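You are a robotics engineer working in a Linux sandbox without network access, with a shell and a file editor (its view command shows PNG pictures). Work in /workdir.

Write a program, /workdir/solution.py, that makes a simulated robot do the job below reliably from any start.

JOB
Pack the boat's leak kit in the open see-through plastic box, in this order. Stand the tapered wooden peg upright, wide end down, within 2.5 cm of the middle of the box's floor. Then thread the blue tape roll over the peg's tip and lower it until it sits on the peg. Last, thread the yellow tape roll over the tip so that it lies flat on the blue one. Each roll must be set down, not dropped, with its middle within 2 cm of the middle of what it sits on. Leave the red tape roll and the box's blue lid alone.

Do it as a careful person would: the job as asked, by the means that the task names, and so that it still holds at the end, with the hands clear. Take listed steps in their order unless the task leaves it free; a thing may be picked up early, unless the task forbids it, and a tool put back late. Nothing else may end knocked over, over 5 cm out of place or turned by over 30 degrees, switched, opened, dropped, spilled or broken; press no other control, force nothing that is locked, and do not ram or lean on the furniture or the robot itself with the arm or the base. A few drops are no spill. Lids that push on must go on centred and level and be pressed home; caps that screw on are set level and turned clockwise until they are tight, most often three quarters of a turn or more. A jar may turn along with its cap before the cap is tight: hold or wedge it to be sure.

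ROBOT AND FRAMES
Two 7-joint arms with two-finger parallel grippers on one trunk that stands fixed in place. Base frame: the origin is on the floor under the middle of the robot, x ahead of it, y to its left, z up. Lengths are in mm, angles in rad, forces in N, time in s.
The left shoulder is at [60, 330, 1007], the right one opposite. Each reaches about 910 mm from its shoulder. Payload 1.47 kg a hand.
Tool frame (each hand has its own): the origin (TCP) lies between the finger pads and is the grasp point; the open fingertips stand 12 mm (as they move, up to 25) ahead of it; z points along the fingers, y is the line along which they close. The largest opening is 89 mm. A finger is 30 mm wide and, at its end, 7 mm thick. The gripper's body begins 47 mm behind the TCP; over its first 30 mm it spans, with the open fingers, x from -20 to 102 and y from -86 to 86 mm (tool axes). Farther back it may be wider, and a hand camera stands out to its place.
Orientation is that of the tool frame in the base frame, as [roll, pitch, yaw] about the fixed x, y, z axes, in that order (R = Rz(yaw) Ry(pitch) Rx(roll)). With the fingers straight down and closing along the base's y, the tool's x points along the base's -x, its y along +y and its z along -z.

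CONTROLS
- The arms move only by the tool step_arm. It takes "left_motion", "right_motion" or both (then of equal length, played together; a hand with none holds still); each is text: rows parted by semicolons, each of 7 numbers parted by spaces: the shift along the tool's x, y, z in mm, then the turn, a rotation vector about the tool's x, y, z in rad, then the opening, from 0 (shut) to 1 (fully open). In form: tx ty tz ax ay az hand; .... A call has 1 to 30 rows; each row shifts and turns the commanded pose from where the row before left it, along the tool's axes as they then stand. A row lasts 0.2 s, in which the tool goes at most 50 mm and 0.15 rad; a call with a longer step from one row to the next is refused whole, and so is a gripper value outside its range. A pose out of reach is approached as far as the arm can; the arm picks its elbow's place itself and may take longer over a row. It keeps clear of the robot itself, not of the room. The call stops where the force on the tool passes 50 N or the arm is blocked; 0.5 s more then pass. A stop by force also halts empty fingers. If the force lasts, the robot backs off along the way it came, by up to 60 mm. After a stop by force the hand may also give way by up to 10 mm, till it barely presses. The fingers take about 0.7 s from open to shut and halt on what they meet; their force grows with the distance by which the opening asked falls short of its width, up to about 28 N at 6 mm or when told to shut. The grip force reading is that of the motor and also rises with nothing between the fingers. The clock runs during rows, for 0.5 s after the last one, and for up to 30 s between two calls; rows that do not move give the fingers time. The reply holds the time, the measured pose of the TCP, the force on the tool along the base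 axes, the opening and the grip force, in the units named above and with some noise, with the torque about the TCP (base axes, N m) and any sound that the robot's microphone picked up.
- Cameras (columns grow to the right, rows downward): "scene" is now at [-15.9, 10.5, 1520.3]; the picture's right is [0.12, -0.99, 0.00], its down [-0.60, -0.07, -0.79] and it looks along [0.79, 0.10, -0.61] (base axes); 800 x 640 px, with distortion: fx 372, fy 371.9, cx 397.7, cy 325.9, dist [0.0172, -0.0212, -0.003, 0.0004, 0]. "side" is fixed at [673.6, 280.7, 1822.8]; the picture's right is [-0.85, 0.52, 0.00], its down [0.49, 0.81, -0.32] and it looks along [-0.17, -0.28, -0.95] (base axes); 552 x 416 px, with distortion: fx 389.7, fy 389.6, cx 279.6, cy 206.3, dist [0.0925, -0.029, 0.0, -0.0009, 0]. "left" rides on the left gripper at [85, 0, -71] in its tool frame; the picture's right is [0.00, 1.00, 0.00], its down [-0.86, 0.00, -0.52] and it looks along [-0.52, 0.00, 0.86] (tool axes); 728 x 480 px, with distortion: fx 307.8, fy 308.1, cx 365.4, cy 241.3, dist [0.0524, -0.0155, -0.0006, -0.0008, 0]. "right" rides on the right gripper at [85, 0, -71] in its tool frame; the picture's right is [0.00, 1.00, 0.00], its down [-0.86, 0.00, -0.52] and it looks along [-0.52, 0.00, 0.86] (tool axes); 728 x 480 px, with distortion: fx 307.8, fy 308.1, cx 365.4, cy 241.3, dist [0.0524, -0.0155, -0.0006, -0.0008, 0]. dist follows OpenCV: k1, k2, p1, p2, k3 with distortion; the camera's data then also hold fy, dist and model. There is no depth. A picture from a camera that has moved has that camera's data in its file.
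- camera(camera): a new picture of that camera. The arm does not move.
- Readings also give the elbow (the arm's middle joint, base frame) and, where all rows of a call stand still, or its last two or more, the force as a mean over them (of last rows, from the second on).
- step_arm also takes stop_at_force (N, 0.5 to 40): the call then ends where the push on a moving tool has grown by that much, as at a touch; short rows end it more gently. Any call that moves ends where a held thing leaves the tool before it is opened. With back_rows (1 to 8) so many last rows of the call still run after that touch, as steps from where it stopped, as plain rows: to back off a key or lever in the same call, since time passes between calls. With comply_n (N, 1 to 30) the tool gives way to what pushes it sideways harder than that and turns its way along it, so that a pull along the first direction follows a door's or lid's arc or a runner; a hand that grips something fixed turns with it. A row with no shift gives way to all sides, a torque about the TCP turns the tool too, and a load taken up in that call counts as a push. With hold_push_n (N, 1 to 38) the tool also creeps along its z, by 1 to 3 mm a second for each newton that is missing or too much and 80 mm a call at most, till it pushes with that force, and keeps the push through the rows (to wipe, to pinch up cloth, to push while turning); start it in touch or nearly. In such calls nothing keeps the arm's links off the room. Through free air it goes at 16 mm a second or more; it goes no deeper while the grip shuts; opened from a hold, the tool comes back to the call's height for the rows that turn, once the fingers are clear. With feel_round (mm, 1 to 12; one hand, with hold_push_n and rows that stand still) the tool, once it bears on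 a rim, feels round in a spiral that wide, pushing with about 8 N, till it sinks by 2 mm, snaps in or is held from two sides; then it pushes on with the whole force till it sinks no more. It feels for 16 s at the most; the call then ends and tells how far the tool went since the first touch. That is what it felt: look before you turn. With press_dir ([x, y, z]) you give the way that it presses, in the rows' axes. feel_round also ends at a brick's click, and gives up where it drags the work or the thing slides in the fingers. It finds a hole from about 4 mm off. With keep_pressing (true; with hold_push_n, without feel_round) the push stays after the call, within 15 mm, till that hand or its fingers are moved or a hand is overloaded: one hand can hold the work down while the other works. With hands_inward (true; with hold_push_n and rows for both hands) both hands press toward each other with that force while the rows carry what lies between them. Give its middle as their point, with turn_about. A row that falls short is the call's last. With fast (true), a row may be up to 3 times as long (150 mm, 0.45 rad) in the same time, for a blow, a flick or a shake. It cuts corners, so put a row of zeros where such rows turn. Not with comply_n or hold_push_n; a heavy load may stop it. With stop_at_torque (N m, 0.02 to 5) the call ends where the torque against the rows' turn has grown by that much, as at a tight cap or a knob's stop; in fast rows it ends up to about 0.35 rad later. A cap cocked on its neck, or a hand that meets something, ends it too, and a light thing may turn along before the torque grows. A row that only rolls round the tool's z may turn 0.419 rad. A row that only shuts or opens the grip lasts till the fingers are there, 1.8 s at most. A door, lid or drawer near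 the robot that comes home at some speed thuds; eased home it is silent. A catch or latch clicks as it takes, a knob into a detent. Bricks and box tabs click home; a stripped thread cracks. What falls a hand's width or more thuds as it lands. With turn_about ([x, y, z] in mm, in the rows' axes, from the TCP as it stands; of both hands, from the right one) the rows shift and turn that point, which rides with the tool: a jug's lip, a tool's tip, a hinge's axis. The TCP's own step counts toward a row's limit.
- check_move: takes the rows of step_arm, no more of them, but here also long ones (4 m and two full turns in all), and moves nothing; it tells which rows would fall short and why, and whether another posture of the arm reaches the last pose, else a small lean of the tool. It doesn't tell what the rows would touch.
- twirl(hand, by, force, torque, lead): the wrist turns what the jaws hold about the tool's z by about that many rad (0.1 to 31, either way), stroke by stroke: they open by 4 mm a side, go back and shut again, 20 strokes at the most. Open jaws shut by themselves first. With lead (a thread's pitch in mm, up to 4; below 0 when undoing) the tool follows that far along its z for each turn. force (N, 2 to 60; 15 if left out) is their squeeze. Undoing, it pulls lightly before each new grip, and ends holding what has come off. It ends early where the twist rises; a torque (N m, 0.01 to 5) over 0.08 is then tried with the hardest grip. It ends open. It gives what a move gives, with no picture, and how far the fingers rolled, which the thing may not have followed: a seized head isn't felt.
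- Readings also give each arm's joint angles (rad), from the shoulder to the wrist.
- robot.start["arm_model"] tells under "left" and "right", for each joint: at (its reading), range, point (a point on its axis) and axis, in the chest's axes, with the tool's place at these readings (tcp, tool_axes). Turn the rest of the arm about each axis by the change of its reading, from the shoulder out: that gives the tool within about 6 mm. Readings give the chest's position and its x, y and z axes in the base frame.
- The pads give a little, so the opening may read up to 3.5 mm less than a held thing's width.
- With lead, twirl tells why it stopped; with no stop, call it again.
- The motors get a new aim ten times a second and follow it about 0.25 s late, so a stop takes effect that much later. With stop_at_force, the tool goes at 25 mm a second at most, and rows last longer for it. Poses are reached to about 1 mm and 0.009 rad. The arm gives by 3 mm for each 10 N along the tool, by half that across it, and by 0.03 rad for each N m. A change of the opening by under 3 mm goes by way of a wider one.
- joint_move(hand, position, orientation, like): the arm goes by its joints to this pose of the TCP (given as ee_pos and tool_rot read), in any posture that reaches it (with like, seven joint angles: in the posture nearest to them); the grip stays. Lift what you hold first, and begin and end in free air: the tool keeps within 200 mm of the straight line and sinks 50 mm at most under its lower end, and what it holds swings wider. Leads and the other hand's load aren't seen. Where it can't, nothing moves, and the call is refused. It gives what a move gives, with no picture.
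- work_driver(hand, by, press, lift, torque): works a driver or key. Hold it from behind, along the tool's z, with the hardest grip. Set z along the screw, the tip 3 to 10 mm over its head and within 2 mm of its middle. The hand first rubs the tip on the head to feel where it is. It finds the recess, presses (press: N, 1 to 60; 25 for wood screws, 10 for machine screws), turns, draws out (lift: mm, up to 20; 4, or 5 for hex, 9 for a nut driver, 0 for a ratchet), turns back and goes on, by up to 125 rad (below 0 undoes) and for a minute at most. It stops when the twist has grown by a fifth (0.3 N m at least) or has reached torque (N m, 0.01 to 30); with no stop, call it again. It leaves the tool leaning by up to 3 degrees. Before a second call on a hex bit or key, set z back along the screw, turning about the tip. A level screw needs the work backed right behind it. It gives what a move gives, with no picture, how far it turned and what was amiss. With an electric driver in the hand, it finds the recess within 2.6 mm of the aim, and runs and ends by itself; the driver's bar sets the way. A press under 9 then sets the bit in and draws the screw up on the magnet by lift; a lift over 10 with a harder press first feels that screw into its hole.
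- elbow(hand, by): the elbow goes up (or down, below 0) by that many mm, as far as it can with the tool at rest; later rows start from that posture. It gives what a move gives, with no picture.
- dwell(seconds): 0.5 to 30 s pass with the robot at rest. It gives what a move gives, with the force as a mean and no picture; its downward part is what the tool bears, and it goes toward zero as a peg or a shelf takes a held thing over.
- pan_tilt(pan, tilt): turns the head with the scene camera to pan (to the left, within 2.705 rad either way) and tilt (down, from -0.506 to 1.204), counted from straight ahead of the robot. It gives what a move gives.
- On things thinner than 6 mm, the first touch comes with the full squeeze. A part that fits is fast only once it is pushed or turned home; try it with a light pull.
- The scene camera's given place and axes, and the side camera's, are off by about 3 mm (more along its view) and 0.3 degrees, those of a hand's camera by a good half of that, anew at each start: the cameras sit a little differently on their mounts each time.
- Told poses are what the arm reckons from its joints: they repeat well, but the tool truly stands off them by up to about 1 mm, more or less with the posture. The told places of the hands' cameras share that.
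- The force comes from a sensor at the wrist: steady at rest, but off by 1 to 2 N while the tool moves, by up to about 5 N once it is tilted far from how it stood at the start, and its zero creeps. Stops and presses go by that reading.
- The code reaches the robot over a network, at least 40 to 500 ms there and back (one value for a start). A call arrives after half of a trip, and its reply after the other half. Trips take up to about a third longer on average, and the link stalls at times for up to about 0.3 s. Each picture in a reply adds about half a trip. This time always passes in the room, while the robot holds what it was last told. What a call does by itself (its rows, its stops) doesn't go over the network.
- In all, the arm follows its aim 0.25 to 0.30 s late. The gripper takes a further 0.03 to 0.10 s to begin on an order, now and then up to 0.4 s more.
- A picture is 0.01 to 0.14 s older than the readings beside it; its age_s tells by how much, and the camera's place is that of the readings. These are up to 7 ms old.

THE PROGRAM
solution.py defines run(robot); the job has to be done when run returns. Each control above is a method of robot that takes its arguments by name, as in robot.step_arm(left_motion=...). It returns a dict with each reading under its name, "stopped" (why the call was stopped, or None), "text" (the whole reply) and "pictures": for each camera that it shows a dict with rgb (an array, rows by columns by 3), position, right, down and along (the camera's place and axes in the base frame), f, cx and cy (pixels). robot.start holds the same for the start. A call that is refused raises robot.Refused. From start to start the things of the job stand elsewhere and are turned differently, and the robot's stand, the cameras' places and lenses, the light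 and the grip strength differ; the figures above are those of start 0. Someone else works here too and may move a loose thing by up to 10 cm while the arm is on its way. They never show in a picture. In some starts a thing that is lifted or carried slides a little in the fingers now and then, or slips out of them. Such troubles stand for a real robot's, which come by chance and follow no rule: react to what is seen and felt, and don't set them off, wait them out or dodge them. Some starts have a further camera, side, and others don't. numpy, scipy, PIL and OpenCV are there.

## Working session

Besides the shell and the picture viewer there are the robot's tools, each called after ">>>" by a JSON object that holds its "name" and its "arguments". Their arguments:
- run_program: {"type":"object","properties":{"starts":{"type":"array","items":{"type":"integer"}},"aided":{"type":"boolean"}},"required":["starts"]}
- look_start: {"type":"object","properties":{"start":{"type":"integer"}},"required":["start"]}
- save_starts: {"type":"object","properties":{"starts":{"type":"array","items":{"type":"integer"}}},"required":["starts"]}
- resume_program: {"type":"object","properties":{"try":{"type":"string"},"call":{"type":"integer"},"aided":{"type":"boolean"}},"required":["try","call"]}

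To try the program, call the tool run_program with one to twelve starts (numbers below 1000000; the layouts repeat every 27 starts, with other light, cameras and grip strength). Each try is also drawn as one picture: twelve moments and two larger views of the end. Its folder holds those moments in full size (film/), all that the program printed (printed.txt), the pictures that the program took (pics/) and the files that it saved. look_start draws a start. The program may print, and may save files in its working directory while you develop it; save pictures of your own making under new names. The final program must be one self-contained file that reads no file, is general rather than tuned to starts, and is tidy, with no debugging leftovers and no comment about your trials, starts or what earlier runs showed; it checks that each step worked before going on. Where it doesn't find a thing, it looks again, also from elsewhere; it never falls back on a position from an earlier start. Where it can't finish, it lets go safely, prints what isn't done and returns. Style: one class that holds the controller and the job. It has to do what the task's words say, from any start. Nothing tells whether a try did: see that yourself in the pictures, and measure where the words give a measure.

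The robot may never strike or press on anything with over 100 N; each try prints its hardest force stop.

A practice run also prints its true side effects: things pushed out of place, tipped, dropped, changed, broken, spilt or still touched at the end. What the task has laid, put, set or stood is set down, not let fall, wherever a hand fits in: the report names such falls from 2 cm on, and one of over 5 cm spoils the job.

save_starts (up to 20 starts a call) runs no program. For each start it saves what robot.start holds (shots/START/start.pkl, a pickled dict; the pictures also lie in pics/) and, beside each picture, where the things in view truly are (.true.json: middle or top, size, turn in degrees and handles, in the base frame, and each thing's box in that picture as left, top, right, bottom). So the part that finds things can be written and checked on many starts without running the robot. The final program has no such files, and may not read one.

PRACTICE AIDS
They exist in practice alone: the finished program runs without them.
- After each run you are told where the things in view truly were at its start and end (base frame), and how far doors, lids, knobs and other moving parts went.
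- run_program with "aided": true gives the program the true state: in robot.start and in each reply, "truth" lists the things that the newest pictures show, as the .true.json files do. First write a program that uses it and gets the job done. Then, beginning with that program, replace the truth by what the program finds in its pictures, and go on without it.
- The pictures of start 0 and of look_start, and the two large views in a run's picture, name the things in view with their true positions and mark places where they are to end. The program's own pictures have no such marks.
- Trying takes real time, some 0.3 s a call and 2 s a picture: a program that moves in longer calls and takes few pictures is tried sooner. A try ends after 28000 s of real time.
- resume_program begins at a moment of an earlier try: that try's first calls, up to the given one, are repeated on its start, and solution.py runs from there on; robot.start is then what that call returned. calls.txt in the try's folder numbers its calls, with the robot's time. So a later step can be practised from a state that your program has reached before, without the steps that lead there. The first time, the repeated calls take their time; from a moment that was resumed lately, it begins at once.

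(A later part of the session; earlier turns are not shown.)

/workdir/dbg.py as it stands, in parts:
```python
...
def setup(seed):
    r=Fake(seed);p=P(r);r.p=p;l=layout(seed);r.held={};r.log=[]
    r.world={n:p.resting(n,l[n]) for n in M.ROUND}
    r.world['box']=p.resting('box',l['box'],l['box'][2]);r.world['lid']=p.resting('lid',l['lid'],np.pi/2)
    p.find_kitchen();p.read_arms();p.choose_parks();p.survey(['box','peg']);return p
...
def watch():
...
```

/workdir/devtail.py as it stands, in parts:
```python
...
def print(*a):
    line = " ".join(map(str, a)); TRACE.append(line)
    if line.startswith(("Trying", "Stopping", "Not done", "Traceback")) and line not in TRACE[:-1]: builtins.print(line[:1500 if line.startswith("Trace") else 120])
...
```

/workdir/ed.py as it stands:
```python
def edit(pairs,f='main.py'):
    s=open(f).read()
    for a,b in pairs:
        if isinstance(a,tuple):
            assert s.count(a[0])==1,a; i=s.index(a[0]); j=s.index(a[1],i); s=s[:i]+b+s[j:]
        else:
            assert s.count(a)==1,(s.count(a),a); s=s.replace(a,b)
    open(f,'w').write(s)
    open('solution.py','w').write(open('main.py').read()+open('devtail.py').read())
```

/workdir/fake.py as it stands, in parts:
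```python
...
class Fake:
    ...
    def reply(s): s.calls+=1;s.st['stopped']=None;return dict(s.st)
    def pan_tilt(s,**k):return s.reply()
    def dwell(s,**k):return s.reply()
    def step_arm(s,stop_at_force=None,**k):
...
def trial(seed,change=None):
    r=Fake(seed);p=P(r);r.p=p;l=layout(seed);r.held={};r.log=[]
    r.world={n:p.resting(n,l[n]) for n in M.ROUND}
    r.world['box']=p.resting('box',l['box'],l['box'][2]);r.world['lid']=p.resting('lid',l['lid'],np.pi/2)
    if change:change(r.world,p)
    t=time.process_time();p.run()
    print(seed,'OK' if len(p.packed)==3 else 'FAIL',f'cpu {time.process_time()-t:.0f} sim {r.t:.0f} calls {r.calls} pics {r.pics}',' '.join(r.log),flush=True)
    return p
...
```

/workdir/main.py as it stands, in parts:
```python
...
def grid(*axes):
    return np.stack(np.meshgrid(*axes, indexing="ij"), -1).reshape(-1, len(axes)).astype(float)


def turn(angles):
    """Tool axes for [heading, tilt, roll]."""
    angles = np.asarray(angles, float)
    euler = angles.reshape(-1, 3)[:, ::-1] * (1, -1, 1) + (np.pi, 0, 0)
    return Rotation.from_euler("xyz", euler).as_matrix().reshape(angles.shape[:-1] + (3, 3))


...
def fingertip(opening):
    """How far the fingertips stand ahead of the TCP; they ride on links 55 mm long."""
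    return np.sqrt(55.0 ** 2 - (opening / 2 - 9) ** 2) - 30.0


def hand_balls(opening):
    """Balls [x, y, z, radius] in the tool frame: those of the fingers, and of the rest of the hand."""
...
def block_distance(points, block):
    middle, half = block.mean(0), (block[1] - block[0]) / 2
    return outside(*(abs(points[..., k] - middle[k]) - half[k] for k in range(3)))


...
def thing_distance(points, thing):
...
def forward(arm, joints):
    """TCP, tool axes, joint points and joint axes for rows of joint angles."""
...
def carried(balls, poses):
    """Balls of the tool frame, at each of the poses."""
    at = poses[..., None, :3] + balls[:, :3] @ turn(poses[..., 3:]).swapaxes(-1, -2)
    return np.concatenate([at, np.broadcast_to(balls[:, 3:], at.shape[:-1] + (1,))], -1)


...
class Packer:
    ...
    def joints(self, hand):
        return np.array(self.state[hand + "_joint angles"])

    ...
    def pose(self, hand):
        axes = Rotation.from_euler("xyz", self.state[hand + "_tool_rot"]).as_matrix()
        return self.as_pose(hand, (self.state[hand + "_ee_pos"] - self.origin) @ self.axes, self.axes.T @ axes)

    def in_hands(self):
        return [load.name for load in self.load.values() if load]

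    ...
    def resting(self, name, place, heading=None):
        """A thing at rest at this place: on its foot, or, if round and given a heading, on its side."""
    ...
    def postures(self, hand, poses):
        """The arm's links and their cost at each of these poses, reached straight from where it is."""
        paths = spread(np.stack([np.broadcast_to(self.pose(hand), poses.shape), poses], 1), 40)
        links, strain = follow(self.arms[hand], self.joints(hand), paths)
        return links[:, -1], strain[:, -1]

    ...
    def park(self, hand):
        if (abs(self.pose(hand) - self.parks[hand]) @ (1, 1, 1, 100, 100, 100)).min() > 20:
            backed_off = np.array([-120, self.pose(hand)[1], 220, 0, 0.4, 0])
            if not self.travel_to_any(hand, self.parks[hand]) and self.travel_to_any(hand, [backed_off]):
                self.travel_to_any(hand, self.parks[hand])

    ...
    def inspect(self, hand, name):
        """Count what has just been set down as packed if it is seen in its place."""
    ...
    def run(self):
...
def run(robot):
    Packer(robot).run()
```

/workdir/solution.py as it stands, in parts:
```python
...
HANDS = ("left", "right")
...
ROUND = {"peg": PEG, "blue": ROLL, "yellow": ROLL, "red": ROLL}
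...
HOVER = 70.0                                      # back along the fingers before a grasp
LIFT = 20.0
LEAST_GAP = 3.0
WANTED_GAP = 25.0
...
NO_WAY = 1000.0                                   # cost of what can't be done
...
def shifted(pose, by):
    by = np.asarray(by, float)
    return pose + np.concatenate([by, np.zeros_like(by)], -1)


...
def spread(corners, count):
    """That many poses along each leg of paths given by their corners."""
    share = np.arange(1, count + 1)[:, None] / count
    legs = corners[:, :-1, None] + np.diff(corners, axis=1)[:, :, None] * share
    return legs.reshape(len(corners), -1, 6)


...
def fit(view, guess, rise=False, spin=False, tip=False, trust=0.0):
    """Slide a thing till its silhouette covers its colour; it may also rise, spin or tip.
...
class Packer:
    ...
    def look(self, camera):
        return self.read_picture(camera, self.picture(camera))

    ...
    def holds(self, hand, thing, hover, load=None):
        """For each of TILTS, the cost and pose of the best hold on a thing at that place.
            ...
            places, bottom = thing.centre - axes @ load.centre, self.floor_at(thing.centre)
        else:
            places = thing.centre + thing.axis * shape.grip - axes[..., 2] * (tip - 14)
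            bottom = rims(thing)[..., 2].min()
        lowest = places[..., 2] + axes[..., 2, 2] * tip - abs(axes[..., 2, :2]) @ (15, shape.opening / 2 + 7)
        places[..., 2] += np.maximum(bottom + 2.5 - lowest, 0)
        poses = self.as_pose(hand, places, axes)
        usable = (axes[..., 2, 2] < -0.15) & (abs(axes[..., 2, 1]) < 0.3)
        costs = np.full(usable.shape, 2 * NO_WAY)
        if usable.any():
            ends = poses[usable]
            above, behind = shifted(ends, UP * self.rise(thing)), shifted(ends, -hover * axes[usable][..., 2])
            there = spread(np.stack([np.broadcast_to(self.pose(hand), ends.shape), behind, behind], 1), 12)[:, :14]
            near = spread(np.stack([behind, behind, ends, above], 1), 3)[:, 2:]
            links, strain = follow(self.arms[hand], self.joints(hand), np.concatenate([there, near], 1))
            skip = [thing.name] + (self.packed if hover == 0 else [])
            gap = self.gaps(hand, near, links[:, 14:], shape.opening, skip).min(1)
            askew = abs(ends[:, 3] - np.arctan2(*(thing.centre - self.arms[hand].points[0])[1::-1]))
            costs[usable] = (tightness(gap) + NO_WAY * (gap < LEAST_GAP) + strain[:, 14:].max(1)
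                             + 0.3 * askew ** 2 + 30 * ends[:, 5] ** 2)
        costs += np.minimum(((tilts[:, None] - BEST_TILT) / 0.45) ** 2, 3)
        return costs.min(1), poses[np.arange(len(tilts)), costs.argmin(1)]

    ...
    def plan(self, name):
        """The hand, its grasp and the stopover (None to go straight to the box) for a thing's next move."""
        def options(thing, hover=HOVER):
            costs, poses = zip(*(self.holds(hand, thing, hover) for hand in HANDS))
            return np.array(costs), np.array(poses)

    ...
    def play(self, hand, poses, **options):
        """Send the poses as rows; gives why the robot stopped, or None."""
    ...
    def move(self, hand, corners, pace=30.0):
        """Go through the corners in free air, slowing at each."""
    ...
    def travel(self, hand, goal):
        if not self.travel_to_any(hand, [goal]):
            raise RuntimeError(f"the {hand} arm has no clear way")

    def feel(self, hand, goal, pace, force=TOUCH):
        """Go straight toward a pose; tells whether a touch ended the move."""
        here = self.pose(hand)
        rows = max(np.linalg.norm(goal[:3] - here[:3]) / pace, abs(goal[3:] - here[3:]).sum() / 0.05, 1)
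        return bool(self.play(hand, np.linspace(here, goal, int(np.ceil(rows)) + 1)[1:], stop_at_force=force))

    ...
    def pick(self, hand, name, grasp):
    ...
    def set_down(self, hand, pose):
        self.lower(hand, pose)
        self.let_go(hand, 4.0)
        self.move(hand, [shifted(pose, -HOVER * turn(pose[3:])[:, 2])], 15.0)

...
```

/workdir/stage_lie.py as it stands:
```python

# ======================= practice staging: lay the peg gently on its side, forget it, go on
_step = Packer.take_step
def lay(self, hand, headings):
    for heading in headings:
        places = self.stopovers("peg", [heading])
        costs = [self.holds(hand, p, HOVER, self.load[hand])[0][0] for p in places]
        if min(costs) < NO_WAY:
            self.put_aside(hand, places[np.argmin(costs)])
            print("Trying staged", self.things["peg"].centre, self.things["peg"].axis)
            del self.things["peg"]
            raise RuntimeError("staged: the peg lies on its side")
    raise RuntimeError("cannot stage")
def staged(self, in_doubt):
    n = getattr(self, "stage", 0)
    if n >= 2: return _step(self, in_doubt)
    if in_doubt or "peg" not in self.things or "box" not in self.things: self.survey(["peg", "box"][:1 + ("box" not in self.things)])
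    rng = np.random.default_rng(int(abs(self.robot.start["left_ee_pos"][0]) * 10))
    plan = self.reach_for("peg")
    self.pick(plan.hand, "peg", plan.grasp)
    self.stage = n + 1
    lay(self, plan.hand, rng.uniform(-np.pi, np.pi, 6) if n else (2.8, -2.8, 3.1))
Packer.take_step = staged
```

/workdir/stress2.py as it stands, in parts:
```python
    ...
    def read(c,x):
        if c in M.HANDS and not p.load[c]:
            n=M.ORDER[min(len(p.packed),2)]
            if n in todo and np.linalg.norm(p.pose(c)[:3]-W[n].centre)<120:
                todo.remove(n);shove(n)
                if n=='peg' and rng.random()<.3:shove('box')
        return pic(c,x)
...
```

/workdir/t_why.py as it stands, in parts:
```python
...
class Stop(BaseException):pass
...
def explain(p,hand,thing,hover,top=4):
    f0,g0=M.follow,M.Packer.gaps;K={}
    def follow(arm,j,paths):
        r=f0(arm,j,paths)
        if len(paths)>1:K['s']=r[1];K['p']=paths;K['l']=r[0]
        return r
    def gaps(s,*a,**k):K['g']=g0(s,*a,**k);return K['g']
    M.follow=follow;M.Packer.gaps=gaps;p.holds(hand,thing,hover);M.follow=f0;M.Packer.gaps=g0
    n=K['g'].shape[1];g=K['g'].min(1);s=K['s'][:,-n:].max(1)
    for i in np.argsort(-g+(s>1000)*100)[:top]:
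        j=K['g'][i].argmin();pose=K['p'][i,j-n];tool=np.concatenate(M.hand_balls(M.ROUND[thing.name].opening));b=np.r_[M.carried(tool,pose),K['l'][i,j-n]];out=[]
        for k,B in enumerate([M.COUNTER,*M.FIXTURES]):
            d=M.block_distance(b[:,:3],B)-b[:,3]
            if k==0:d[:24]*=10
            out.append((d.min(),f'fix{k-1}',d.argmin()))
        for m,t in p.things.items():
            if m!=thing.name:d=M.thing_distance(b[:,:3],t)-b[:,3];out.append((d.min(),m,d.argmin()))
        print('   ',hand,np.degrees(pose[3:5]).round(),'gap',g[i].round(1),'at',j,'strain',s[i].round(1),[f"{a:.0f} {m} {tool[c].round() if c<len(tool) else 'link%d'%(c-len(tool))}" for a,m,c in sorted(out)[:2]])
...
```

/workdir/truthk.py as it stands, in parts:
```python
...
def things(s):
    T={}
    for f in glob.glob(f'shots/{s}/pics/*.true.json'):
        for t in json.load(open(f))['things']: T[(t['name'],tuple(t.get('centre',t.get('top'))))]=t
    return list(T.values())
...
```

```bash
cd /workdir && cat > t_slot.py <<'E'
from t_why import *
p=setup(18);print(p.pose('right'),p.joints('right'),p.things['box'].centre)
def best(xy,opening,depth,grip,lat=(0,),roll=(0,),links=True):
    t=p.things['peg']=p.resting('peg',xy)
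    G=M.grid(np.radians(np.arange(-15,31,2.5)),np.radians(np.arange(25,81,5)),roll,lat);ax=M.turn(G[:,:3])
    pl=t.centre+M.UP*grip-ax[...,2]*(M.fingertip(30)-depth)+ax[...,1]*G[:,3:]
    ends=np.c_[pl,G[:,:3]];L,s=p.postures('right',ends)
    if not links:L=L*0+(-900,0,500,21)
    g=p.gaps('right',ends,L,opening,['peg'])-100*(s>1000);i=g.argmax()
    tool=np.concatenate(M.hand_balls(opening));b=np.r_[M.carried(tool,ends[i]),L[i]];out=[]
    for k,B in enumerate(M.FIXTURES):
        d=M.block_distance(b[:,:3],B)-b[:,3];out.append((d.min(),f'fix{k}',d.argmin()))
    d=M.thing_distance(b[:,:3],p.things['box'])-b[:,3];out.append((d.min(),'box',d.argmin()))
    print('  ',xy,opening,depth,grip,'links' if links else 'hand','gap',g[i].round(1),np.degrees(G[i,:3]).round(),G[i,3],[f"{a:.0f} {m} {tool[c].round() if c<len(tool) else 'link%d'%(c-len(tool))+str(b[c].round())}" for a,m,c in sorted(out)[:2]])
for xy in [(273,92),(235,100),(232,70),(264,74)]:
    best(xy,43,14,16);best(xy,43,14,16,links=False);best(xy,36,8,26);best(xy,36,8,26,links=False)
E
OMP_NUM_THREADS=1 python t_slot.py | cut -c1-200
```

```text
[-20.01 100.01 209.97   0.     0.9   -0.  ] [ 0.16 -0.38  0.22  2.34 -0.64  0.4   0.91] [ 57. 148.  34.]
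   (273, 92) 43 14 16 links gap -16.4 [-2. 25.  0.] 0.0 ['-16 fix3 [  0. -61. -51.  11.]', '-16 fix1 link5[ 13.  42. 266.  60.]']
   (273, 92) 43 14 16 hand gap 1.4 [25. 25.  0.] 0.0 ['1 fix3 [  0. -61. -51.  11.]', '3 fix1 [   0.    0. -252.   43.]']
   (273, 92) 36 8 26 links gap -14.2 [-2. 35.  0.] 0.0 ['-14 fix3 [  0. -59. -49.  11.]', '-14 fix1 link5[-14.  32. 269.  60.]']
   (273, 92) 36 8 26 hand gap 2.5 [22. 25.  0.] 0.0 ['3 fix3 [  0. -59. -49.  11.]', '7 fix1 [   0.    0. -252.   43.]']
   (235, 100) 43 14 16 links gap -15.3 [ 0. 70.  0.] 0.0 ['-15 box [-43.   0. -92.  20.]', '-15 fix1 link3[  9.  39. 184.  56.]']
   (235, 100) 43 14 16 hand gap -2.1 [30. 25.  0.] 0.0 ['-2 fix3 [  0. -61. -51.  11.]', '2 fix1 [   0.    0. -252.   43.]']
   (235, 100) 36 8 26 links gap -14.9 [10. 25.  0.] 0.0 ['-15 fix3 [  0. -59. -49.  11.]', '-13 fix1 link4[ 19.  43. 282.  58.]']
   (235, 100) 36 8 26 hand gap 1.2 [30. 25.  0.] 0.0 ['1 fix3 [  0. -59. -49.  11.]', '1 fix1 [   0.    0. -252.   43.]']
   (232, 70) 43 14 16 links gap -4.7 [-15.  50.   0.] 0.0 ['-5 fix1 link3[ 15.  50. 210.  56.]', '-3 fix3 [  0. -61. -51.  11.]']
   (232, 70) 43 14 16 hand gap 3.2 [-7. 30.  0.] 0.0 ['3 fix3 [  0. -61. -51.  11.]', '3 fix1 [  0.  61. -51.  11.]']
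   (232, 70) 36 8 26 links gap -0.7 [-15.  45.   0.] 0.0 ['-1 fix3 [  0. -59. -49.  11.]', '-1 fix1 link3[ 15.  54. 231.  56.]']
   (232, 70) 36 8 26 hand gap 5.6 [-7. 30.  0.] 0.0 ['6 fix3 [  0. -59. -49.  11.]', '6 fix1 [  0.  59. -49.  11.]']
   (264, 74) 43 14 16 links gap -7.9 [-15.  40.   0.] 0.0 ['-8 fix1 link4[ 18.  49. 241.  58.]', '-5 fix3 [  0. -61. -51.  11.]']
   (264, 74) 43 14 16 hand gap 2.7 [ 0. 25.  0.] 0.0 ['3 fix3 [  0. -61. -51.  11.]', '3 fix1 [  0.  61. -51.  11.]']
   (264, 74) 36 8 26 links gap -5.9 [-15.  40.   0.] 0.0 ['-6 fix1 link4[ 13.  51. 254.  58.]', '-4 fix3 [  0. -59. -49.  11.]']
   (264, 74) 36 8 26 hand gap 5.4 [ 0. 25.  0.] 0.0 ['5 fix1 [  0.  59. -49.  11.]', '5 fix3 [  0. -59. -49.  11.]']
```

```bash
cd /workdir && python - <<'E'
s=open('t_slot.py').read()
s=s[:s.index('for xy in')]+'''
p.park('right')
def swing(by):
    arm=p.arms['right'];q=p.joints('right');pose=p.pose('right');y0=M.forward(arm,q[None])[2][0,3,1]
    for _ in range(200):
        tcp,_,pts,hg=M.forward(arm,q[None])
        if pts[0,3,1]>y0+by:break
        J=np.concatenate([np.cross(hg,tcp[:,None]-pts),300*hg],-1)[0];n=np.linalg.svd(J)[0][:,-1]
        v=n[:3]@np.cross(hg[0,:3],pts[0,3]-pts[0,:3]);q=q+n*np.sign(v[1])*.02
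    p.state['right_joint angles']=list(q);print('elbow',pts[0,3].round(),q)
for by in (0,70,70):
    swing(by)
    for xy in [(273,92),(235,100),(232,70),(264,74)]:
        best(xy,43,14,16);best(xy,40,10,22,roll=(-.3,-.15,0,.15,.3))
'''
open('t_slot2.py','w').write(s)
E
OMP_NUM_THREADS=1 python t_slot2.py | cut -c1-180
```

```text
[-20.01 100.01 209.97   0.     0.9   -0.  ] [ 0.16 -0.38  0.22  2.34 -0.64  0.4   0.91] [ 57. 148.  34.]
elbow [-590. -133.  378.] [ 0.44 -0.51 -0.18  2.02 -0.09  1.63  0.1 ]
   (273, 92) 43 14 16 links gap -2.9 [12. 55.  0.] 0.0 ['-3 fix3 [  0. -61. -51.  11.]', '-3 fix1 link4[-13.  45. 168.  58.]']
   (273, 92) 40 10 22 links gap -0.9 [-7. 55. 17.] 0.0 ['-1 fix1 [   0.    0. -252.   43.]', '-1 fix3 [  0. -60. -50.  11.]']
   (235, 100) 43 14 16 links gap -5.2 [18. 50.  0.] 0.0 ['-5 fix3 [  0. -61. -51.  11.]', '-3 fix1 [   0.    0. -252.   43.]']
   (235, 100) 40 10 22 links gap 0.5 [25. 55. -9.] 0.0 ['0 fix3 [  0. -60. -50.  11.]', '1 box [-43.   0. -92.  20.]']
   (232, 70) 43 14 16 links gap 3.1 [-10.  25.   0.] 0.0 ['3 fix3 [  0. -61. -51.  11.]', '4 fix1 [  0.  61. -51.  11.]']
   (232, 70) 40 10 22 links gap 6.2 [ 25.  25. -17.] 0.0 ['6 fix1 link4[ -1.  60. 269.  58.]', '6 fix3 [  0. -60. -50.  11.]']
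   (264, 74) 43 14 16 links gap 0.3 [-5. 30.  0.] 0.0 ['0 fix3 [  0. -61. -51.  11.]', '2 fix1 link4[ 29.  59. 253.  58.]']
   (264, 74) 40 10 22 links gap 4.7 [ 28.  25. -17.] 0.0 ['5 fix3 [  0. -60. -50.  11.]', '5 fix1 link5[-15.  54. 275.  60.]']
elbow [-602.  -62.  378.] [-0.1  -0.51  0.19  2.02  0.09  1.63 -0.11]
   (273, 92) 43 14 16 links gap -16.4 [-2. 25.  0.] 0.0 ['-16 fix1 link5[ 13.  42. 266.  60.]', '-16 fix3 [  0. -61. -51.  11.]']
   (273, 92) 40 10 22 links gap -13.0 [-15.  35.   9.] 0.0 ['-13 fix1 link5[-16.  31. 262.  60.]', '-13 fix3 [  0. -60. -50.  11.]']
   (235, 100) 43 14 16 links gap -15.3 [ 0. 70.  0.] 0.0 ['-15 box [-43.   0. -92.  20.]', '-15 fix1 link3[  9.  39. 185.  56.]']
   (235, 100) 40 10 22 links gap -9.3 [-5. 55. 17.] 0.0 ['-9 fix1 link2[ 17.  40. 162.  50.]', '-6 fix3 [  0. -60. -50.  11.]']
   (232, 70) 43 14 16 links gap -2.9 [-15.  45.   0.] 0.0 ['-3 fix1 link4[-18.  41. 238.  58.]', '-2 fix3 [  0. -61. -51.  11.]']
   (232, 70) 40 10 22 links gap -1.2 [ 15.  25. -17.] 0.0 ['-1 fix3 [  0. -60. -50.  11.]', '2 fix1 link4[ 11.  58. 276.  58.]']
   (264, 74) 43 14 16 links gap -5.4 [-15.  40.   0.] 0.0 ['-5 fix3 [  0. -61. -51.  11.]', '-5 fix1 link4[ 16.  52. 240.  58.]']
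   (264, 74) 40 10 22 links gap -4.9 [-15.  40.   0.] 0.0 ['-5 fix3 [  0. -60. -50.  11.]', '-4 fix1 link4[ 13.  52. 248.  58.]']
elbow [-597.    9.  365.] [-0.58 -0.6   0.5   2.01  0.27  1.67 -0.31]
   (273, 92) 43 14 16 links gap -18.9 [-10.  25.   0.] 0.0 ['-19 fix3 [  0. -61. -51.  11.]', '-17 fix1 link5[ 18.  41. 260.  60.]']
   (273, 92) 40 10 22 links gap -17.9 [ 15.  65. -17.] 0.0 ['-18 box link3[  5.  69. 106.  56.]', '-18 fix3 [  0. -60. -50.  11.]']
   (235, 100) 43 14 16 links gap -18.2 [20. 75.  0.] 0.0 ['-18 fix1 [   0.    0. -220.   43.]', '-18 box [   0.  -20. -100.   35.]']
   (235, 100) 40 10 22 links gap -14.3 [ 20.  60. -17.] 0.0 ['-14 box [-43.   0. -92.  20.]', '-9 fix3 [  0. -60. -50.  11.]']
   (232, 70) 43 14 16 links gap -7.9 [-15.  55.   0.] 0.0 ['-8 box [-43.   0. -92.  20.]', '-7 fix1 link4[-23.  29. 225.  58.]']
   (232, 70) 40 10 22 links gap -3.9 [-15.  55.   0.] 0.0 ['-4 fix1 link4[-26.  30. 232.  58.]', '-4 fix3 [  0. -60. -50.  11.]']
   (264, 74) 43 14 16 links gap -9.6 [-15.  65.   0.] 0.0 ['-10 fix3 [  0. -61. -51.  11.]', '-9 box link3[  3.  87. 114.  56.]']
   (264, 74) 40 10 22 links gap -7.0 [  7.  60. -17.] 0.0 ['-7 fix3 [  0. -60. -50.  11.]', '1 box [ -43.    0. -113.   20.]']
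```

```bash
cd /workdir && python - <<'E'
from ed import edit
edit([
("""        poses = spread(corners, count)
        links, strain = follow""","""        poses = np.concatenate([corners[:, :1], spread(corners, count)], 1)
        links, strain = follow"""),
("""        least = np.minimum(LEAST_GAP, np.cumsum(stride, 1) / 2 - 6)
""","""        least = np.minimum(LEAST_GAP, gap[:, :1] - 2 + np.cumsum(stride, 1) / 40)    # a way out of a tight spot
"""),
("axes[..., 2] * (tip - 14)","axes[..., 2] * (tip - 14 + 4 * snug)"),
("np.arange(0, 360, 5 if snug else 10)","np.arange(0, 360, 4 if snug else 10)"),
("""        snug = best(costs) >= NO_WAY
        if snug:
            costs, grasps = options(thing, snug=True)
        if best(costs) >= NO_WAY:
            raise RuntimeError(f"no hand has room to take the {name} to the box")
""","""        snug, hover = best(costs) >= NO_WAY, HOVER
        for hover in (HOVER, 2 * HOVER) if snug else ():
            costs, grasps = options(thing, hover, snug)
            if best(costs) < NO_WAY:
                break
        if best(costs) >= NO_WAY:
            self.swing_elbow(HANDS[int(thing.centre[1] < 400)])
            raise RuntimeError(f"no hand has room to take the {name} to the box")
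"""),
("""        return Record(hand=HANDS[side], grasp=grasps[side, tilt], snug=snug, later=later[side], stopover=stopover)
""","""        return Record(hand=HANDS[side], grasp=grasps[side, tilt], hover=hover, snug=snug,
                      later=later[side], stopover=stopover)
"""),
("self.travel(hand, shifted(plan.grasp, -HOVER * turn","self.travel(hand, shifted(plan.grasp, -plan.hover * turn"),
("self.holds(hand, thing, HOVER, snug=plan.snug)","self.holds(hand, thing, plan.hover, snug=plan.snug)"),
("hover = shifted(plan.grasp, -HOVER * turn","hover = shifted(plan.grasp, -plan.hover * turn"),
("    # ------------------------------------------------------------ the job\n",'''    def swing_elbow(self, hand):
        """With the hand parked, take the elbow farther out, which sets the wrist and the forearm differently."""
        self.park(hand)
        arm, joints = self.arms[hand], self.joints(hand)
        outward = arm.points[0] - self.arms[HANDS[hand == "left"]].points[0]
        for _ in range(35):
            tcp, _, points, hinges = (part[0] for part in forward(arm, joints[None]))
            idle = np.linalg.svd(np.c_[np.cross(hinges, tcp - points), 300 * hinges])[0][:, -1]
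            joints += 0.02 * idle * np.sign(idle[:3] @ np.cross(hinges[:3], points[3] - points[:3]) @ outward)
        if self.parked(hand) and points[3, 2] > points[0, 2] + 150:
            try:
                self.state = self.robot.joint_move(hand=hand, position=self.state[hand + "_ee_pos"],
                                                   orientation=self.state[hand + "_tool_rot"], like=joints.tolist())
            except self.robot.Refused as refusal:
                print("The elbow stays where it is:", refusal)

    # ------------------------------------------------------------ the job
'''),
("""    def park(self, hand):
        if (abs(self.pose(hand) - self.parks[hand]) @ (1, 1, 1, 100, 100, 100)).min() > 20:
""","""    def parked(self, hand):
        return apart(self.pose(hand), self.parks[hand]).min() < 20

    def park(self, hand):
        if not self.parked(hand):
"""),
("def thing_at(",'''def apart(pose, other):
    """How much poses differ, in mm, with a turn counted at 100 mm from the TCP."""
    return abs(pose - other) @ (1, 1, 1, 100, 100, 100)


def thing_at('''),
("""            misses = abs(poses - self.pose(hand)) @ (1, 1, 1, 100, 100, 100)
            self.play(hand, poses[max(misses.argmin() - 4, 0):max(misses.argmin(), 1)][::-1])
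""","""            reached = apart(self.pose(hand), poses).argmin()
            self.play(hand, poses[max(reached - 4, 0):max(reached, 1)][::-1])
"""),
("if abs(hover - self.pose(hand)) @ (1, 1, 1, 100, 100, 100) < 15:","if apart(self.pose(hand), hover) < 15:"),
("""        apart = np.linalg.norm(bulky[..., None, :3] - other[:, :3].astype(np.float32), axis=-1)
        return np.minimum(gap.min(-1), (apart - other""","""        spans = np.linalg.norm(bulky[..., None, :3] - other[:, :3].astype(np.float32), axis=-1)
        return np.minimum(gap.min(-1), (spans - other"""),
(("    def pick(self","        if shape.hole:\n            self.gauge"),'''    def pick(self, plan, name):
        def give_up(reason):
            self.move(hand, [shifted(grasp, plan.hover * back)], 15.0)
            raise RuntimeError(reason)

        hand, grasp = plan.hand, plan.grasp
        shape, back, opening = ROUND[name], -turn(grasp[3:])[:, 2], self.opening[hand]
        if self.feel(hand, shifted(grasp, (plan.hover - 20) * back), 5.0, 6.0) or self.feel(hand, grasp, 4.0, 6.0):
            give_up(f"the fingers met something on the way to the {name}")
        view = self.look(hand)
        thing = fit(view, self.things[name], trust=0.005)
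        if thing.match < 0.4 or np.linalg.norm(thing.centre - self.things[name].centre) > 6:
            give_up(f"the {name} is not between the fingers")
'''),
("""            self.move(hand, [shifted(grasp, HOVER * back)], 15.0)
            raise RuntimeError(f"the fingers missed the {name}")
""","""            give_up(f"the fingers missed the {name}")
"""),
("self.pick(plan.hand, name, plan.grasp)","self.pick(plan, name)"),
("""                     + ((np.maximum(0.3 - slack, 0) / 0.15) ** 2).sum(1))""","""                     + ((np.maximum(0.3 - slack, 0) / 0.15) ** 2 + 60 * np.maximum(0.1 - slack, 0)).sum(1))"""),
])
E
sed -i 's/self.pick(plan.hand, "peg", plan.grasp)/self.pick(plan, "peg")/' stage_lie.py
cp main_v10.py solution.py
python - <<'E'
s=open('/workdir/fake.py').read()
s=s.replace("    def dwell(s,**k)","    def joint_move(s,hand,position,orientation,like):s.st[hand+'_joint angles']=like;s.log.append('swing');return s.reply()\n    def dwell(s,**k)")
open('/workdir/fake.py','w').write(s)
E
cat > t_case.py <<'E'
from dbg import *
watch()
for a in sys.argv[1:]:
    s,n,x,y=a.split(',')
    def f(W,p):W[n]=p.resting(n,(float(x),float(y)))
    print('>>',a);trial(int(s),f)
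E
(OMP_NUM_THREADS=1 timeout 570 python t_case.py 18,peg,273,92 18,peg,235,100 18,peg,237,108 21,blue,133,266 > /tmp/c.txt 2>&1 & OMP_NUM_THREADS=1 timeout 570 python t_case.py 18,peg,232,70 18,peg,264,74 18,peg,225,91 11,peg,140,272 > /tmp/d.txt 2>&1; wait); cat /tmp/c.txt /tmp/d.txt | cut -c1-200 | uniq -c
```

```text
      1 >> 18,peg,273,92
      7 Trying again: no hand has room to take the peg to the box
      1 Not done: stand the peg in the middle of the box
      1 Not done: seat the blue roll on the peg
      1 Not done: lay the yellow roll on the blue one
      1 18 FAIL cpu 50 sim 50 calls 30 pics 14 swing swing swing swing swing swing swing
      1 >> 18,peg,235,100
      7 Trying again: no hand has room to take the peg to the box
      1 Not done: stand the peg in the middle of the box
      1 Not done: seat the blue roll on the peg
      1 Not done: lay the yellow roll on the blue one
      1 18 FAIL cpu 46 sim 50 calls 30 pics 14 swing swing swing swing swing swing swing
      1 >> 18,peg,237,108
      7 Trying again: no hand has room to take the peg to the box
      1 Not done: stand the peg in the middle of the box
      1 Not done: seat the blue roll on the peg
      1 Not done: lay the yellow roll on the blue one
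      1 18 FAIL cpu 60 sim 50 calls 30 pics 14 swing swing swing swing swing swing swing
      1 >> 21,blue,133,266
      7 Trying again: no hand has room to take the blue to the box
      1 Not done: seat the blue roll on the peg
      1 Not done: lay the yellow roll on the blue one
      1 21 FAIL cpu 74 sim 170 calls 72 pics 29 L pick peg h-80 t45 put [ 85. 520.  37.] h-60 t45; R pick peg h-2 t45 put [ 80. 108.  41.] h-20 t45; swing swing swing swing swing swing swing
      1 >> 18,peg,232,70
      1 18 OK cpu 21 sim 145 calls 64 pics 24 R pick peg h-8 t35 put [ 57. 148.  41.] h0 t35; R pick blue h-20 t45 put [ 57. 148.  51.] h0 t45; L pick yellow h-0 t45 put [ 60. 440.   9.] h-10 t45; R pick yell
      1 >> 18,peg,264,74
      1 Trying again: no hand has room to take the peg to the box
      1 18 OK cpu 28 sim 130 calls 65 pics 25 swing R pick peg h-4 t40 put [ 57. 148.  41.] h-0 t40; R pick blue h-30 t45 put [ 57. 148.  51.] h-0 t45; L pick yellow h-0 t45 put [ 60. 440.   9.] h-10 t45; R p
      1 >> 18,peg,225,91
      2 Trying again: no hand has room to take the peg to the box
      1 18 OK cpu 28 sim 122 calls 54 pics 24 swing swing R pick peg h-160 t-20 put [ 57. 148.  41.] h-110 t-20; R pick blue h-30 t45 put [ 57. 148.  51.] h0 t45; R pick yellow h30 t60 put [ 57. 148.  69.] h1
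      1 >> 11,peg,140,272
      1 11 OK cpu 15 sim 119 calls 60 pics 23 R pick peg h28 t40 put [ 80. 108.  41.] h0 t40; R pick blue h40 t40 put [ 80. 108.  51.] h-0 t40; L pick yellow h-10 t45 put [ 60. 440.   9.] h-20 t45; R pick yel
```

```bash
cd /workdir && cat > t_slot3.py <<'E'
from t_why import *
import t_why,inspect
src=inspect.getsource(explain).replace('p.holds(hand,thing,hover)','p.holds(hand,thing,hover,snug=True)').replace('.opening))','.opening-M.SNUG))').replace("'at',j,","'at',j,'hov',K['g'][i,0].round(1),")
exec(src)
p=setup(18);p.park('right')
for k in range(4):
    print('swing',k,p.joints('right'),M.forward(p.arms['right'],p.joints('right')[None])[2][0,3].round())
    for xy in [(273,92),(235,100),(237,108)]:
        t=p.things['peg']=p.resting('peg',xy);print(xy,end='');explain(p,'right',t,70,1)
    p.swing_elbow('right')
E
OMP_NUM_THREADS=1 python t_slot3.py | cut -c1-200
```

```text
swing 0 [ 0.46 -0.51 -0.2   2.02 -0.1   1.63  0.11] [-589. -135.  377.]
(273, 92)    right [12. 55.] gap -4.4 at 0 hov -4.4 strain 0.0 ['-4 fix1 [   0.    0. -252.   43.]', '20 fix3 [  0. -61. -51.  11.]']
(235, 100)    right [16. 50.] gap -5.6 at 0 hov -5.6 strain 0.0 ['-6 fix1 [   0.    0. -220.   43.]', '31 fix3 [ 11. -26.  20.   5.]']
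(237, 108)    right [16. 55.] gap -4.5 at 3 hov 2.3 strain 0.0 ['-5 fix3 [  0. -61. -51.  11.]', '-4 box [-43.   0. -92.  20.]']
swing 1 [ 0.98 -0.62 -0.52  2.01 -0.29  1.68  0.34] [-556. -207.  362.]
(273, 92)    right [-160.  -25.] gap -2.3 at 0 hov -2.3 strain 8.7 ['-2 fix1 link3', '8 fix3 [  0.  61. -51.  11.]']
(235, 100)    right [-152.  -20.] gap -5.6 at 3 hov -2.3 strain 0.3 ['-6 fix3 [  0.  61. -51.  11.]', '9 fix1 link4']
(237, 108)    right [16. 55.] gap -4.5 at 3 hov 2.3 strain 0.0 ['-5 fix3 [  0. -61. -51.  11.]', '-4 box [-43.   0. -92.  20.]']
swing 2 [ 1.47 -0.84 -0.72  1.98 -0.53  1.83  0.62] [-490. -277.  321.]
(273, 92)    right [-4. 80.] gap -25.3 at 4 hov -15.4 strain 0.0 ['-25 fix1 link4', '-20 fix3 [  0. -61. -51.  11.]']
(235, 100)    right [-4. 60.] gap -18.7 at 3 hov 11.7 strain 0.2 ['-19 fix3 [  0. -61. -51.  11.]', '-18 box [-43.   0. -92.  20.]']
(237, 108)    right [-0. 70.] gap -17.4 at 3 hov 8.4 strain 0.0 ['-17 box [-43.   0. -92.  20.]', '-16 fix3 [ -8. -46. -36.  11.]']
swing 3 [ 1.89 -1.15 -0.72  1.93 -0.76  2.09  0.92] [-394. -309.  254.]
(273, 92)    right [-8. 75.] gap -26.6 at 2 hov -9.1 strain 0.0 ['-27 fix3 [  0. -61. -51.  11.]', '-22 box [ -43.    0. -113.   20.]']
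(235, 100)    right [-4. 60.] gap -18.7 at 3 hov 11.7 strain 0.0 ['-19 fix3 [  0. -61. -51.  11.]', '-18 box [-43.   0. -92.  20.]']
(237, 108)    right [ 0. 60.] gap -16.5 at 3 hov 8.4 strain 0.0 ['-16 fix3 [ -8. -46. -36.  11.]', '-16 fix1 link3']
```

```bash
cd /workdir && python - <<'E'
from ed import edit
edit([
("LIFT = 20.0\n","OUTWARD = np.array([-110.0, 0.0, 50.0])           # or, from a niche, toward the counter's front\nLIFT = 20.0\n"),
("def apart(",'''def backed(pose, hover):
    """The pose from which a grasp is approached; hover is a length along the fingers, or a shift."""
    shift = hover if np.ndim(hover) else -hover * turn(pose[..., 3:])[..., 2]
    return shifted(pose, shift)


def apart('''),
("shifted(ends, -hover * axes[usable][..., 2])","backed(ends, hover)"),
("(self.packed if hover == 0 else [])","([] if np.any(hover) else self.packed)"),
("""        costs = np.full(usable.shape""","""        usable &= abs(((backed(poses, hover) - poses)[..., :3] * axes[..., 1]).sum(-1)) < 36
        costs = np.full(usable.shape"""),
("""        for hover in (HOVER, 2 * HOVER) if snug else ():
            costs, grasps = options(thing, hover, snug)
            if best(costs) < NO_WAY:
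                break
        if best(costs) >= NO_WAY:
            self.swing_elbow(HANDS[int(thing.centre[1] < 400)])
""","""        for hover in (HOVER, OUTWARD) * 4 * snug:
            costs, grasps = options(thing, hover, snug)
            if best(costs) < NO_WAY or (hover is OUTWARD and not self.swing_elbow(self.nearer_hand(thing))):
                break
        if best(costs) >= NO_WAY:
"""),
("snug, hover = best(costs) >= NO_WAY, HOVER","snug, hover = bool(best(costs) >= NO_WAY), HOVER"),
("self.travel(hand, shifted(plan.grasp, -plan.hover * turn(plan.grasp[3:])[:, 2]))","self.travel(hand, backed(plan.grasp, plan.hover))"),
("""            hover = shifted(plan.grasp, -plan.hover * turn(plan.grasp[3:])[:, 2])
            if apart(self.pose(hand), hover) < 15:""","""            if apart(self.pose(hand), backed(plan.grasp, plan.hover)) < 15:"""),
("self.move(hand, [shifted(grasp, plan.hover * back)], 15.0)","self.move(hand, [backed(grasp, plan.hover)], 15.0)"),
("""        shape, back, opening = ROUND[name], -turn(grasp[3:])[:, 2], self.opening[hand]
        if self.feel(hand, shifted(grasp, (plan.hover - 20) * back), 5.0, 6.0) or""","""        shape, opening = ROUND[name], self.opening[hand]
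        if self.feel(hand, backed(grasp, 0.7 * plan.hover), 5.0, 6.0) or"""),
("self.move(hand, [shifted(pose, -HOVER * turn(pose[3:])[:, 2])], 15.0)","self.move(hand, [backed(pose, HOVER)], 15.0)"),
("    def in_hands(self","""    def nearer_hand(self, thing):
        return min(HANDS, key=lambda hand: np.linalg.norm(thing.centre - self.arms[hand].points[0]))

    def in_hands(self"""),
(("    def swing_elbow(self","    # ------------------------------------------------------------ the job"),'''    def swing_elbow(self, hand):
        """Change an arm's posture: park it, or else take its elbow farther out; tells whether it could."""
        if not self.parked(hand):
            self.park(hand)
            return self.parked(hand)
        arm, joints = self.arms[hand], self.joints(hand)
        outward = arm.points[0] - self.arms[HANDS[hand == "left"]].points[0]
        for _ in range(18):
            tcp, _, points, hinges = (part[0] for part in forward(arm, joints[None]))
            idle = np.linalg.svd(np.c_[np.cross(hinges, tcp - points), 300 * hinges])[0][:, -1]
            joints += 0.02 * idle * np.sign(idle[:3] @ np.cross(hinges[:3], points[3] - points[:3]) @ outward)
        if points[3, 2] < points[0, 2] + 220:
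            return False
        try:
            self.state = self.robot.joint_move(hand=hand, position=self.state[hand + "_ee_pos"],
                                               orientation=self.state[hand + "_tool_rot"], like=joints.tolist())
        except self.robot.Refused:
            return False
        return True

'''),
])
E
cp main_v10.py solution.py
(OMP_NUM_THREADS=1 timeout 570 python t_case.py 18,peg,273,92 18,peg,235,100 18,peg,237,108  > /tmp/c.txt 2>&1 & OMP_NUM_THREADS=1 timeout 570 python t_case.py 18,peg,232,70 18,peg,264,74 18,peg,225,91 21,blue,133,266 > /tmp/d.txt 2>&1; wait); cat /tmp/c.txt /tmp/d.txt | grep -v "Not done" | cut -c1-170 | uniq -c
```

```text
      1 >> 18,peg,273,92
      7 Trying again: no hand has room to take the peg to the box
      1 18 FAIL cpu 82 sim 60 calls 28 pics 15 swing swing swing
      1 >> 18,peg,235,100
      7 Trying again: no hand has room to take the peg to the box
      1 18 FAIL cpu 78 sim 50 calls 27 pics 14 swing swing swing swing
      1 >> 18,peg,237,108
      7 Trying again: no hand has room to take the peg to the box
      1 18 FAIL cpu 75 sim 50 calls 27 pics 14 swing swing swing swing
      1 >> 18,peg,232,70
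      1 18 OK cpu 23 sim 127 calls 62 pics 24 R pick peg h-8 t40 put [ 57. 148.  41.] h-0 t40; R pick blue h-20 t45 put [ 57. 148.  51.] h-0 t45; L pick yellow h-0 t45 put [ 60. 
      1 >> 18,peg,264,74
      1 18 OK cpu 24 sim 130 calls 61 pics 23 R pick peg h-12 t30 put [ 57. 148.  41.] h0 t30; R pick blue h-20 t45 put [ 57. 148.  51.] h-0 t45; L pick yellow h-0 t45 put [ 60. 
      1 >> 18,peg,225,91
      1 Trying again: the peg does not stay put
      1 18 OK cpu 104 sim 192 calls 76 pics 32 R pick peg h16 t40 put [ 57. 148.  41.] h0 t40; R pick blue h-30 t45 put [ 57. 148.  51.] h0 t45; L pick yellow h-0 t45 put [ 60. 4
      1 >> 21,blue,133,266
      7 Trying again: no hand has room to take the blue to the box
      1 21 FAIL cpu 77 sim 135 calls 63 pics 29 L pick peg h-80 t45 put [ 85. 520.  37.] h-60 t45; R pick peg h-2 t45 put [ 80. 108.  41.] h-20 t45; swing swing swing swing
```

```bash
cd /workdir && python - <<'E'
from ed import edit
edit([
(("    def swing_elbow(self","    # ------------------------------------------------------------ the job"),""),
(("    def nearer_hand(self","    def in_hands(self"),""),
("""        snug, hover = bool(best(costs) >= NO_WAY), HOVER
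        for hover in (HOVER, OUTWARD) * 4 * snug:
            costs, grasps = options(thing, hover, snug)
            if best(costs) < NO_WAY or (hover is OUTWARD and not self.swing_elbow(self.nearer_hand(thing))):
                break
""","""        snug, hover = best(costs) >= NO_WAY, HOVER
        if snug:
            costs, grasps, hover = min(((*options(thing, hover, snug), hover) for hover in (HOVER, OUTWARD)),
                                       key=lambda option: best(option[0]))
"""),
])
E
cp main_v10.py solution.py; cp main.py main_v11.py
(OMP_NUM_THREADS=1 timeout 570 python t_case.py 18,peg,225,91 18,peg,215,95 18,peg,240,85 > /tmp/c.txt 2>&1 & OMP_NUM_THREADS=1 timeout 570 python -c "
from stress2 import *
watch()
for k in (140,2,82,46):run(k);print(open(f'/tmp/s2/{k}.txt').read()[:900])" > /tmp/d.txt 2>&1; wait); cat /tmp/c.txt /tmp/d.txt | grep -v "Not done" | cut -c1-200 | uniq -c
```

```text
      1 >> 18,peg,225,91
      7 Trying again: no hand has room to take the peg to the box
      1 18 FAIL cpu 48 sim 50 calls 23 pics 14 
      1 >> 18,peg,215,95
      7 Trying again: no hand has room to take the peg to the box
      1 18 FAIL cpu 47 sim 50 calls 23 pics 14 
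      1 >> 18,peg,240,85
      7 Trying again: no hand has room to take the peg to the box
      1 18 FAIL cpu 44 sim 50 calls 23 pics 14 
      1 140 lay 20 FAIL cpu 191 picks 3 retries 7 short 2 ['peg->[157. 533.  38.]', 'box->[ 56. 156.  34.]'] ['the left arm has no clear way']
      1    SHORT [ -9.95 -22.82  -0.     0.09   0.   -14.45]
      1    SHORT [-16.25 -43.28   0.03  -0.     0.01 -27.11]
      1   route fail left [  8.08 458.89  78.27  -0.35   0.79   0.  ] [-139.8   622.32  226.8    -0.17    0.      0.  ]
      1    strain 1102.8 1102.8 gap [[53.]] [(53.0, 'yellow', -41), (55.0, 'fix-1', -41), (92.0, 'red', -53)]
      1    strain 2.5 1131.9 gap [[95.]] [(239.0, 'fix-1', -45), (250.0, 'red', -45), (265.0, 'fix3', -29)]
      1   route fail left [  8.08 458.89  78.27  -0.35   0.79   0.  ] [-139.8   622.32  226.8    -0.17    0.      0.  ]
      1    strain 1102.8 1102.8 gap [[53.]] [(53.0, 'yellow', -41), (55.0, 'fix-1', -41), (92.0, 'red', -53)]
      1    strain 2.5 1131.9 gap [[95.]] [(239.0, 'fix-1', -45), (250.0, 'red', -45), (265.0, 'fix3', -29)]
      1   route fail left [  8.08 458.89  78.27  -0.35   0.79   0.  ] [-139.8   733.46  226.8     0.17    0.      0.  ]
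      1    strain 1102.8 1102.8 gap [[53.]] [(53.0, 'yellow', 
      1 2 lay 2 OK cpu 21 picks 3 retries 1 short 0 ['peg->[ 58. 271.  38.]', 'box->[ 83. 144.  34.]'] ['the right arm has no clear way']
      1   route fail right [ 78.77 142.29 124.18   0.35   0.52  -0.  ] [116.62 521.07  78.26   0.52   0.79  -0.  ]
      1    strain 0.0 0.0 gap [[34.]] [(34.0, 'fix4', -29), (36.0, 'peg', -53), (39.0, 'fix3', -29)]
      1    strain 0.0 0.0 gap [[20.]] [(44.0, 'red', -53), (45.0, 'fix3', -6), (52.0, 'yellow', -41)]
      1   route fail right [ 78.77 142.29 124.18   0.35   0.52  -0.  ] [116.62 521.07  78.26   0.52   0.79  -0.  ]
      1    strain 0.0 0.0 gap [[34.]] [(34.0, 'fix4', -29), (36.0, 'peg', -53), (39.0, 'fix3', -29)]
      1    strain 0.0 0.0 gap [[20.]] [(44.0, 'red', -53), (45.0, 'fix3', -6), (52.0, 'yellow', -41)]
      1 Trying again: the right arm has no clear way
      1   route fail right [ 78.77 142.29 124.18   0.35   0.52  -0.  ] [ 12.59 143.68 150.     0.     0.9    0.  ]
      1    strain 0.0 0.0 gap [[34.]] [(34.0, 'fix4', -29), (36.0, 'peg', -53), (39.0, 'fix3', -29)]
      1    strain 0.0 0.0 gap [[-57.]] [(59.0, 'box', -41), (79.0, 'fix1', 
      1 82 lay 2 OK cpu 32 picks 4 retries 1 short 0 ['blue->[ 37. 508.   9.]'] ['the right arm has no clear way']
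      1   route fail right [ 79.17 109.66 124.1    0.17   0.7    0.  ] [120.47 524.94  78.26   0.52   0.79  -0.  ]
      1    strain 0.0 0.0 gap [[22.]] [(23.0, 'fix1', -5), (36.0, 'peg', -41), (43.0, 'blue', -41)]
      1    strain 0.0 0.0 gap [[26.]] [(44.0, 'fix3', -6), (44.0, 'red', -53), (52.0, 'yellow', -41)]
      1   route fail right [ 79.17 109.66 124.1    0.17   0.7    0.  ] [120.47 524.94  78.26   0.52   0.79  -0.  ]
      1    strain 0.0 0.0 gap [[22.]] [(23.0, 'fix1', -5), (36.0, 'peg', -41), (43.0, 'blue', -41)]
      1    strain 0.0 0.0 gap [[26.]] [(44.0, 'fix3', -6), (44.0, 'red', -53), (52.0, 'yellow', -41)]
      1 Trying again: the right arm has no clear way
      1   route fail right [ 14.32 110.56 150.    -0.     0.9    0.  ] [-154.3    77.25  227.      0.35    0.      0.  ]
      1    strain 1.6 1.6 gap [[49.]] [(49.0, 'fix1', -6), (59.0, 'box', -53), (81.0, 'peg', -41)]
      1    strain 1242.5 1242.5 gap [[78.]] [(78.0, 'fix1', 3), (205.0, '
      1 46 lay 6 OK cpu 13 picks 3 retries 0 short 0  
      1 R pick peg h-30 t35 put [ 79. 111.  41.] h-10 t35; R pick blue h50 t40 put [ 79. 111.  51.] h-0 t40; L pick yellow h-10 t45 put [ 79. 111.  69.] h-40 t45;
      1 yellow->[267. 545.   9.]
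```

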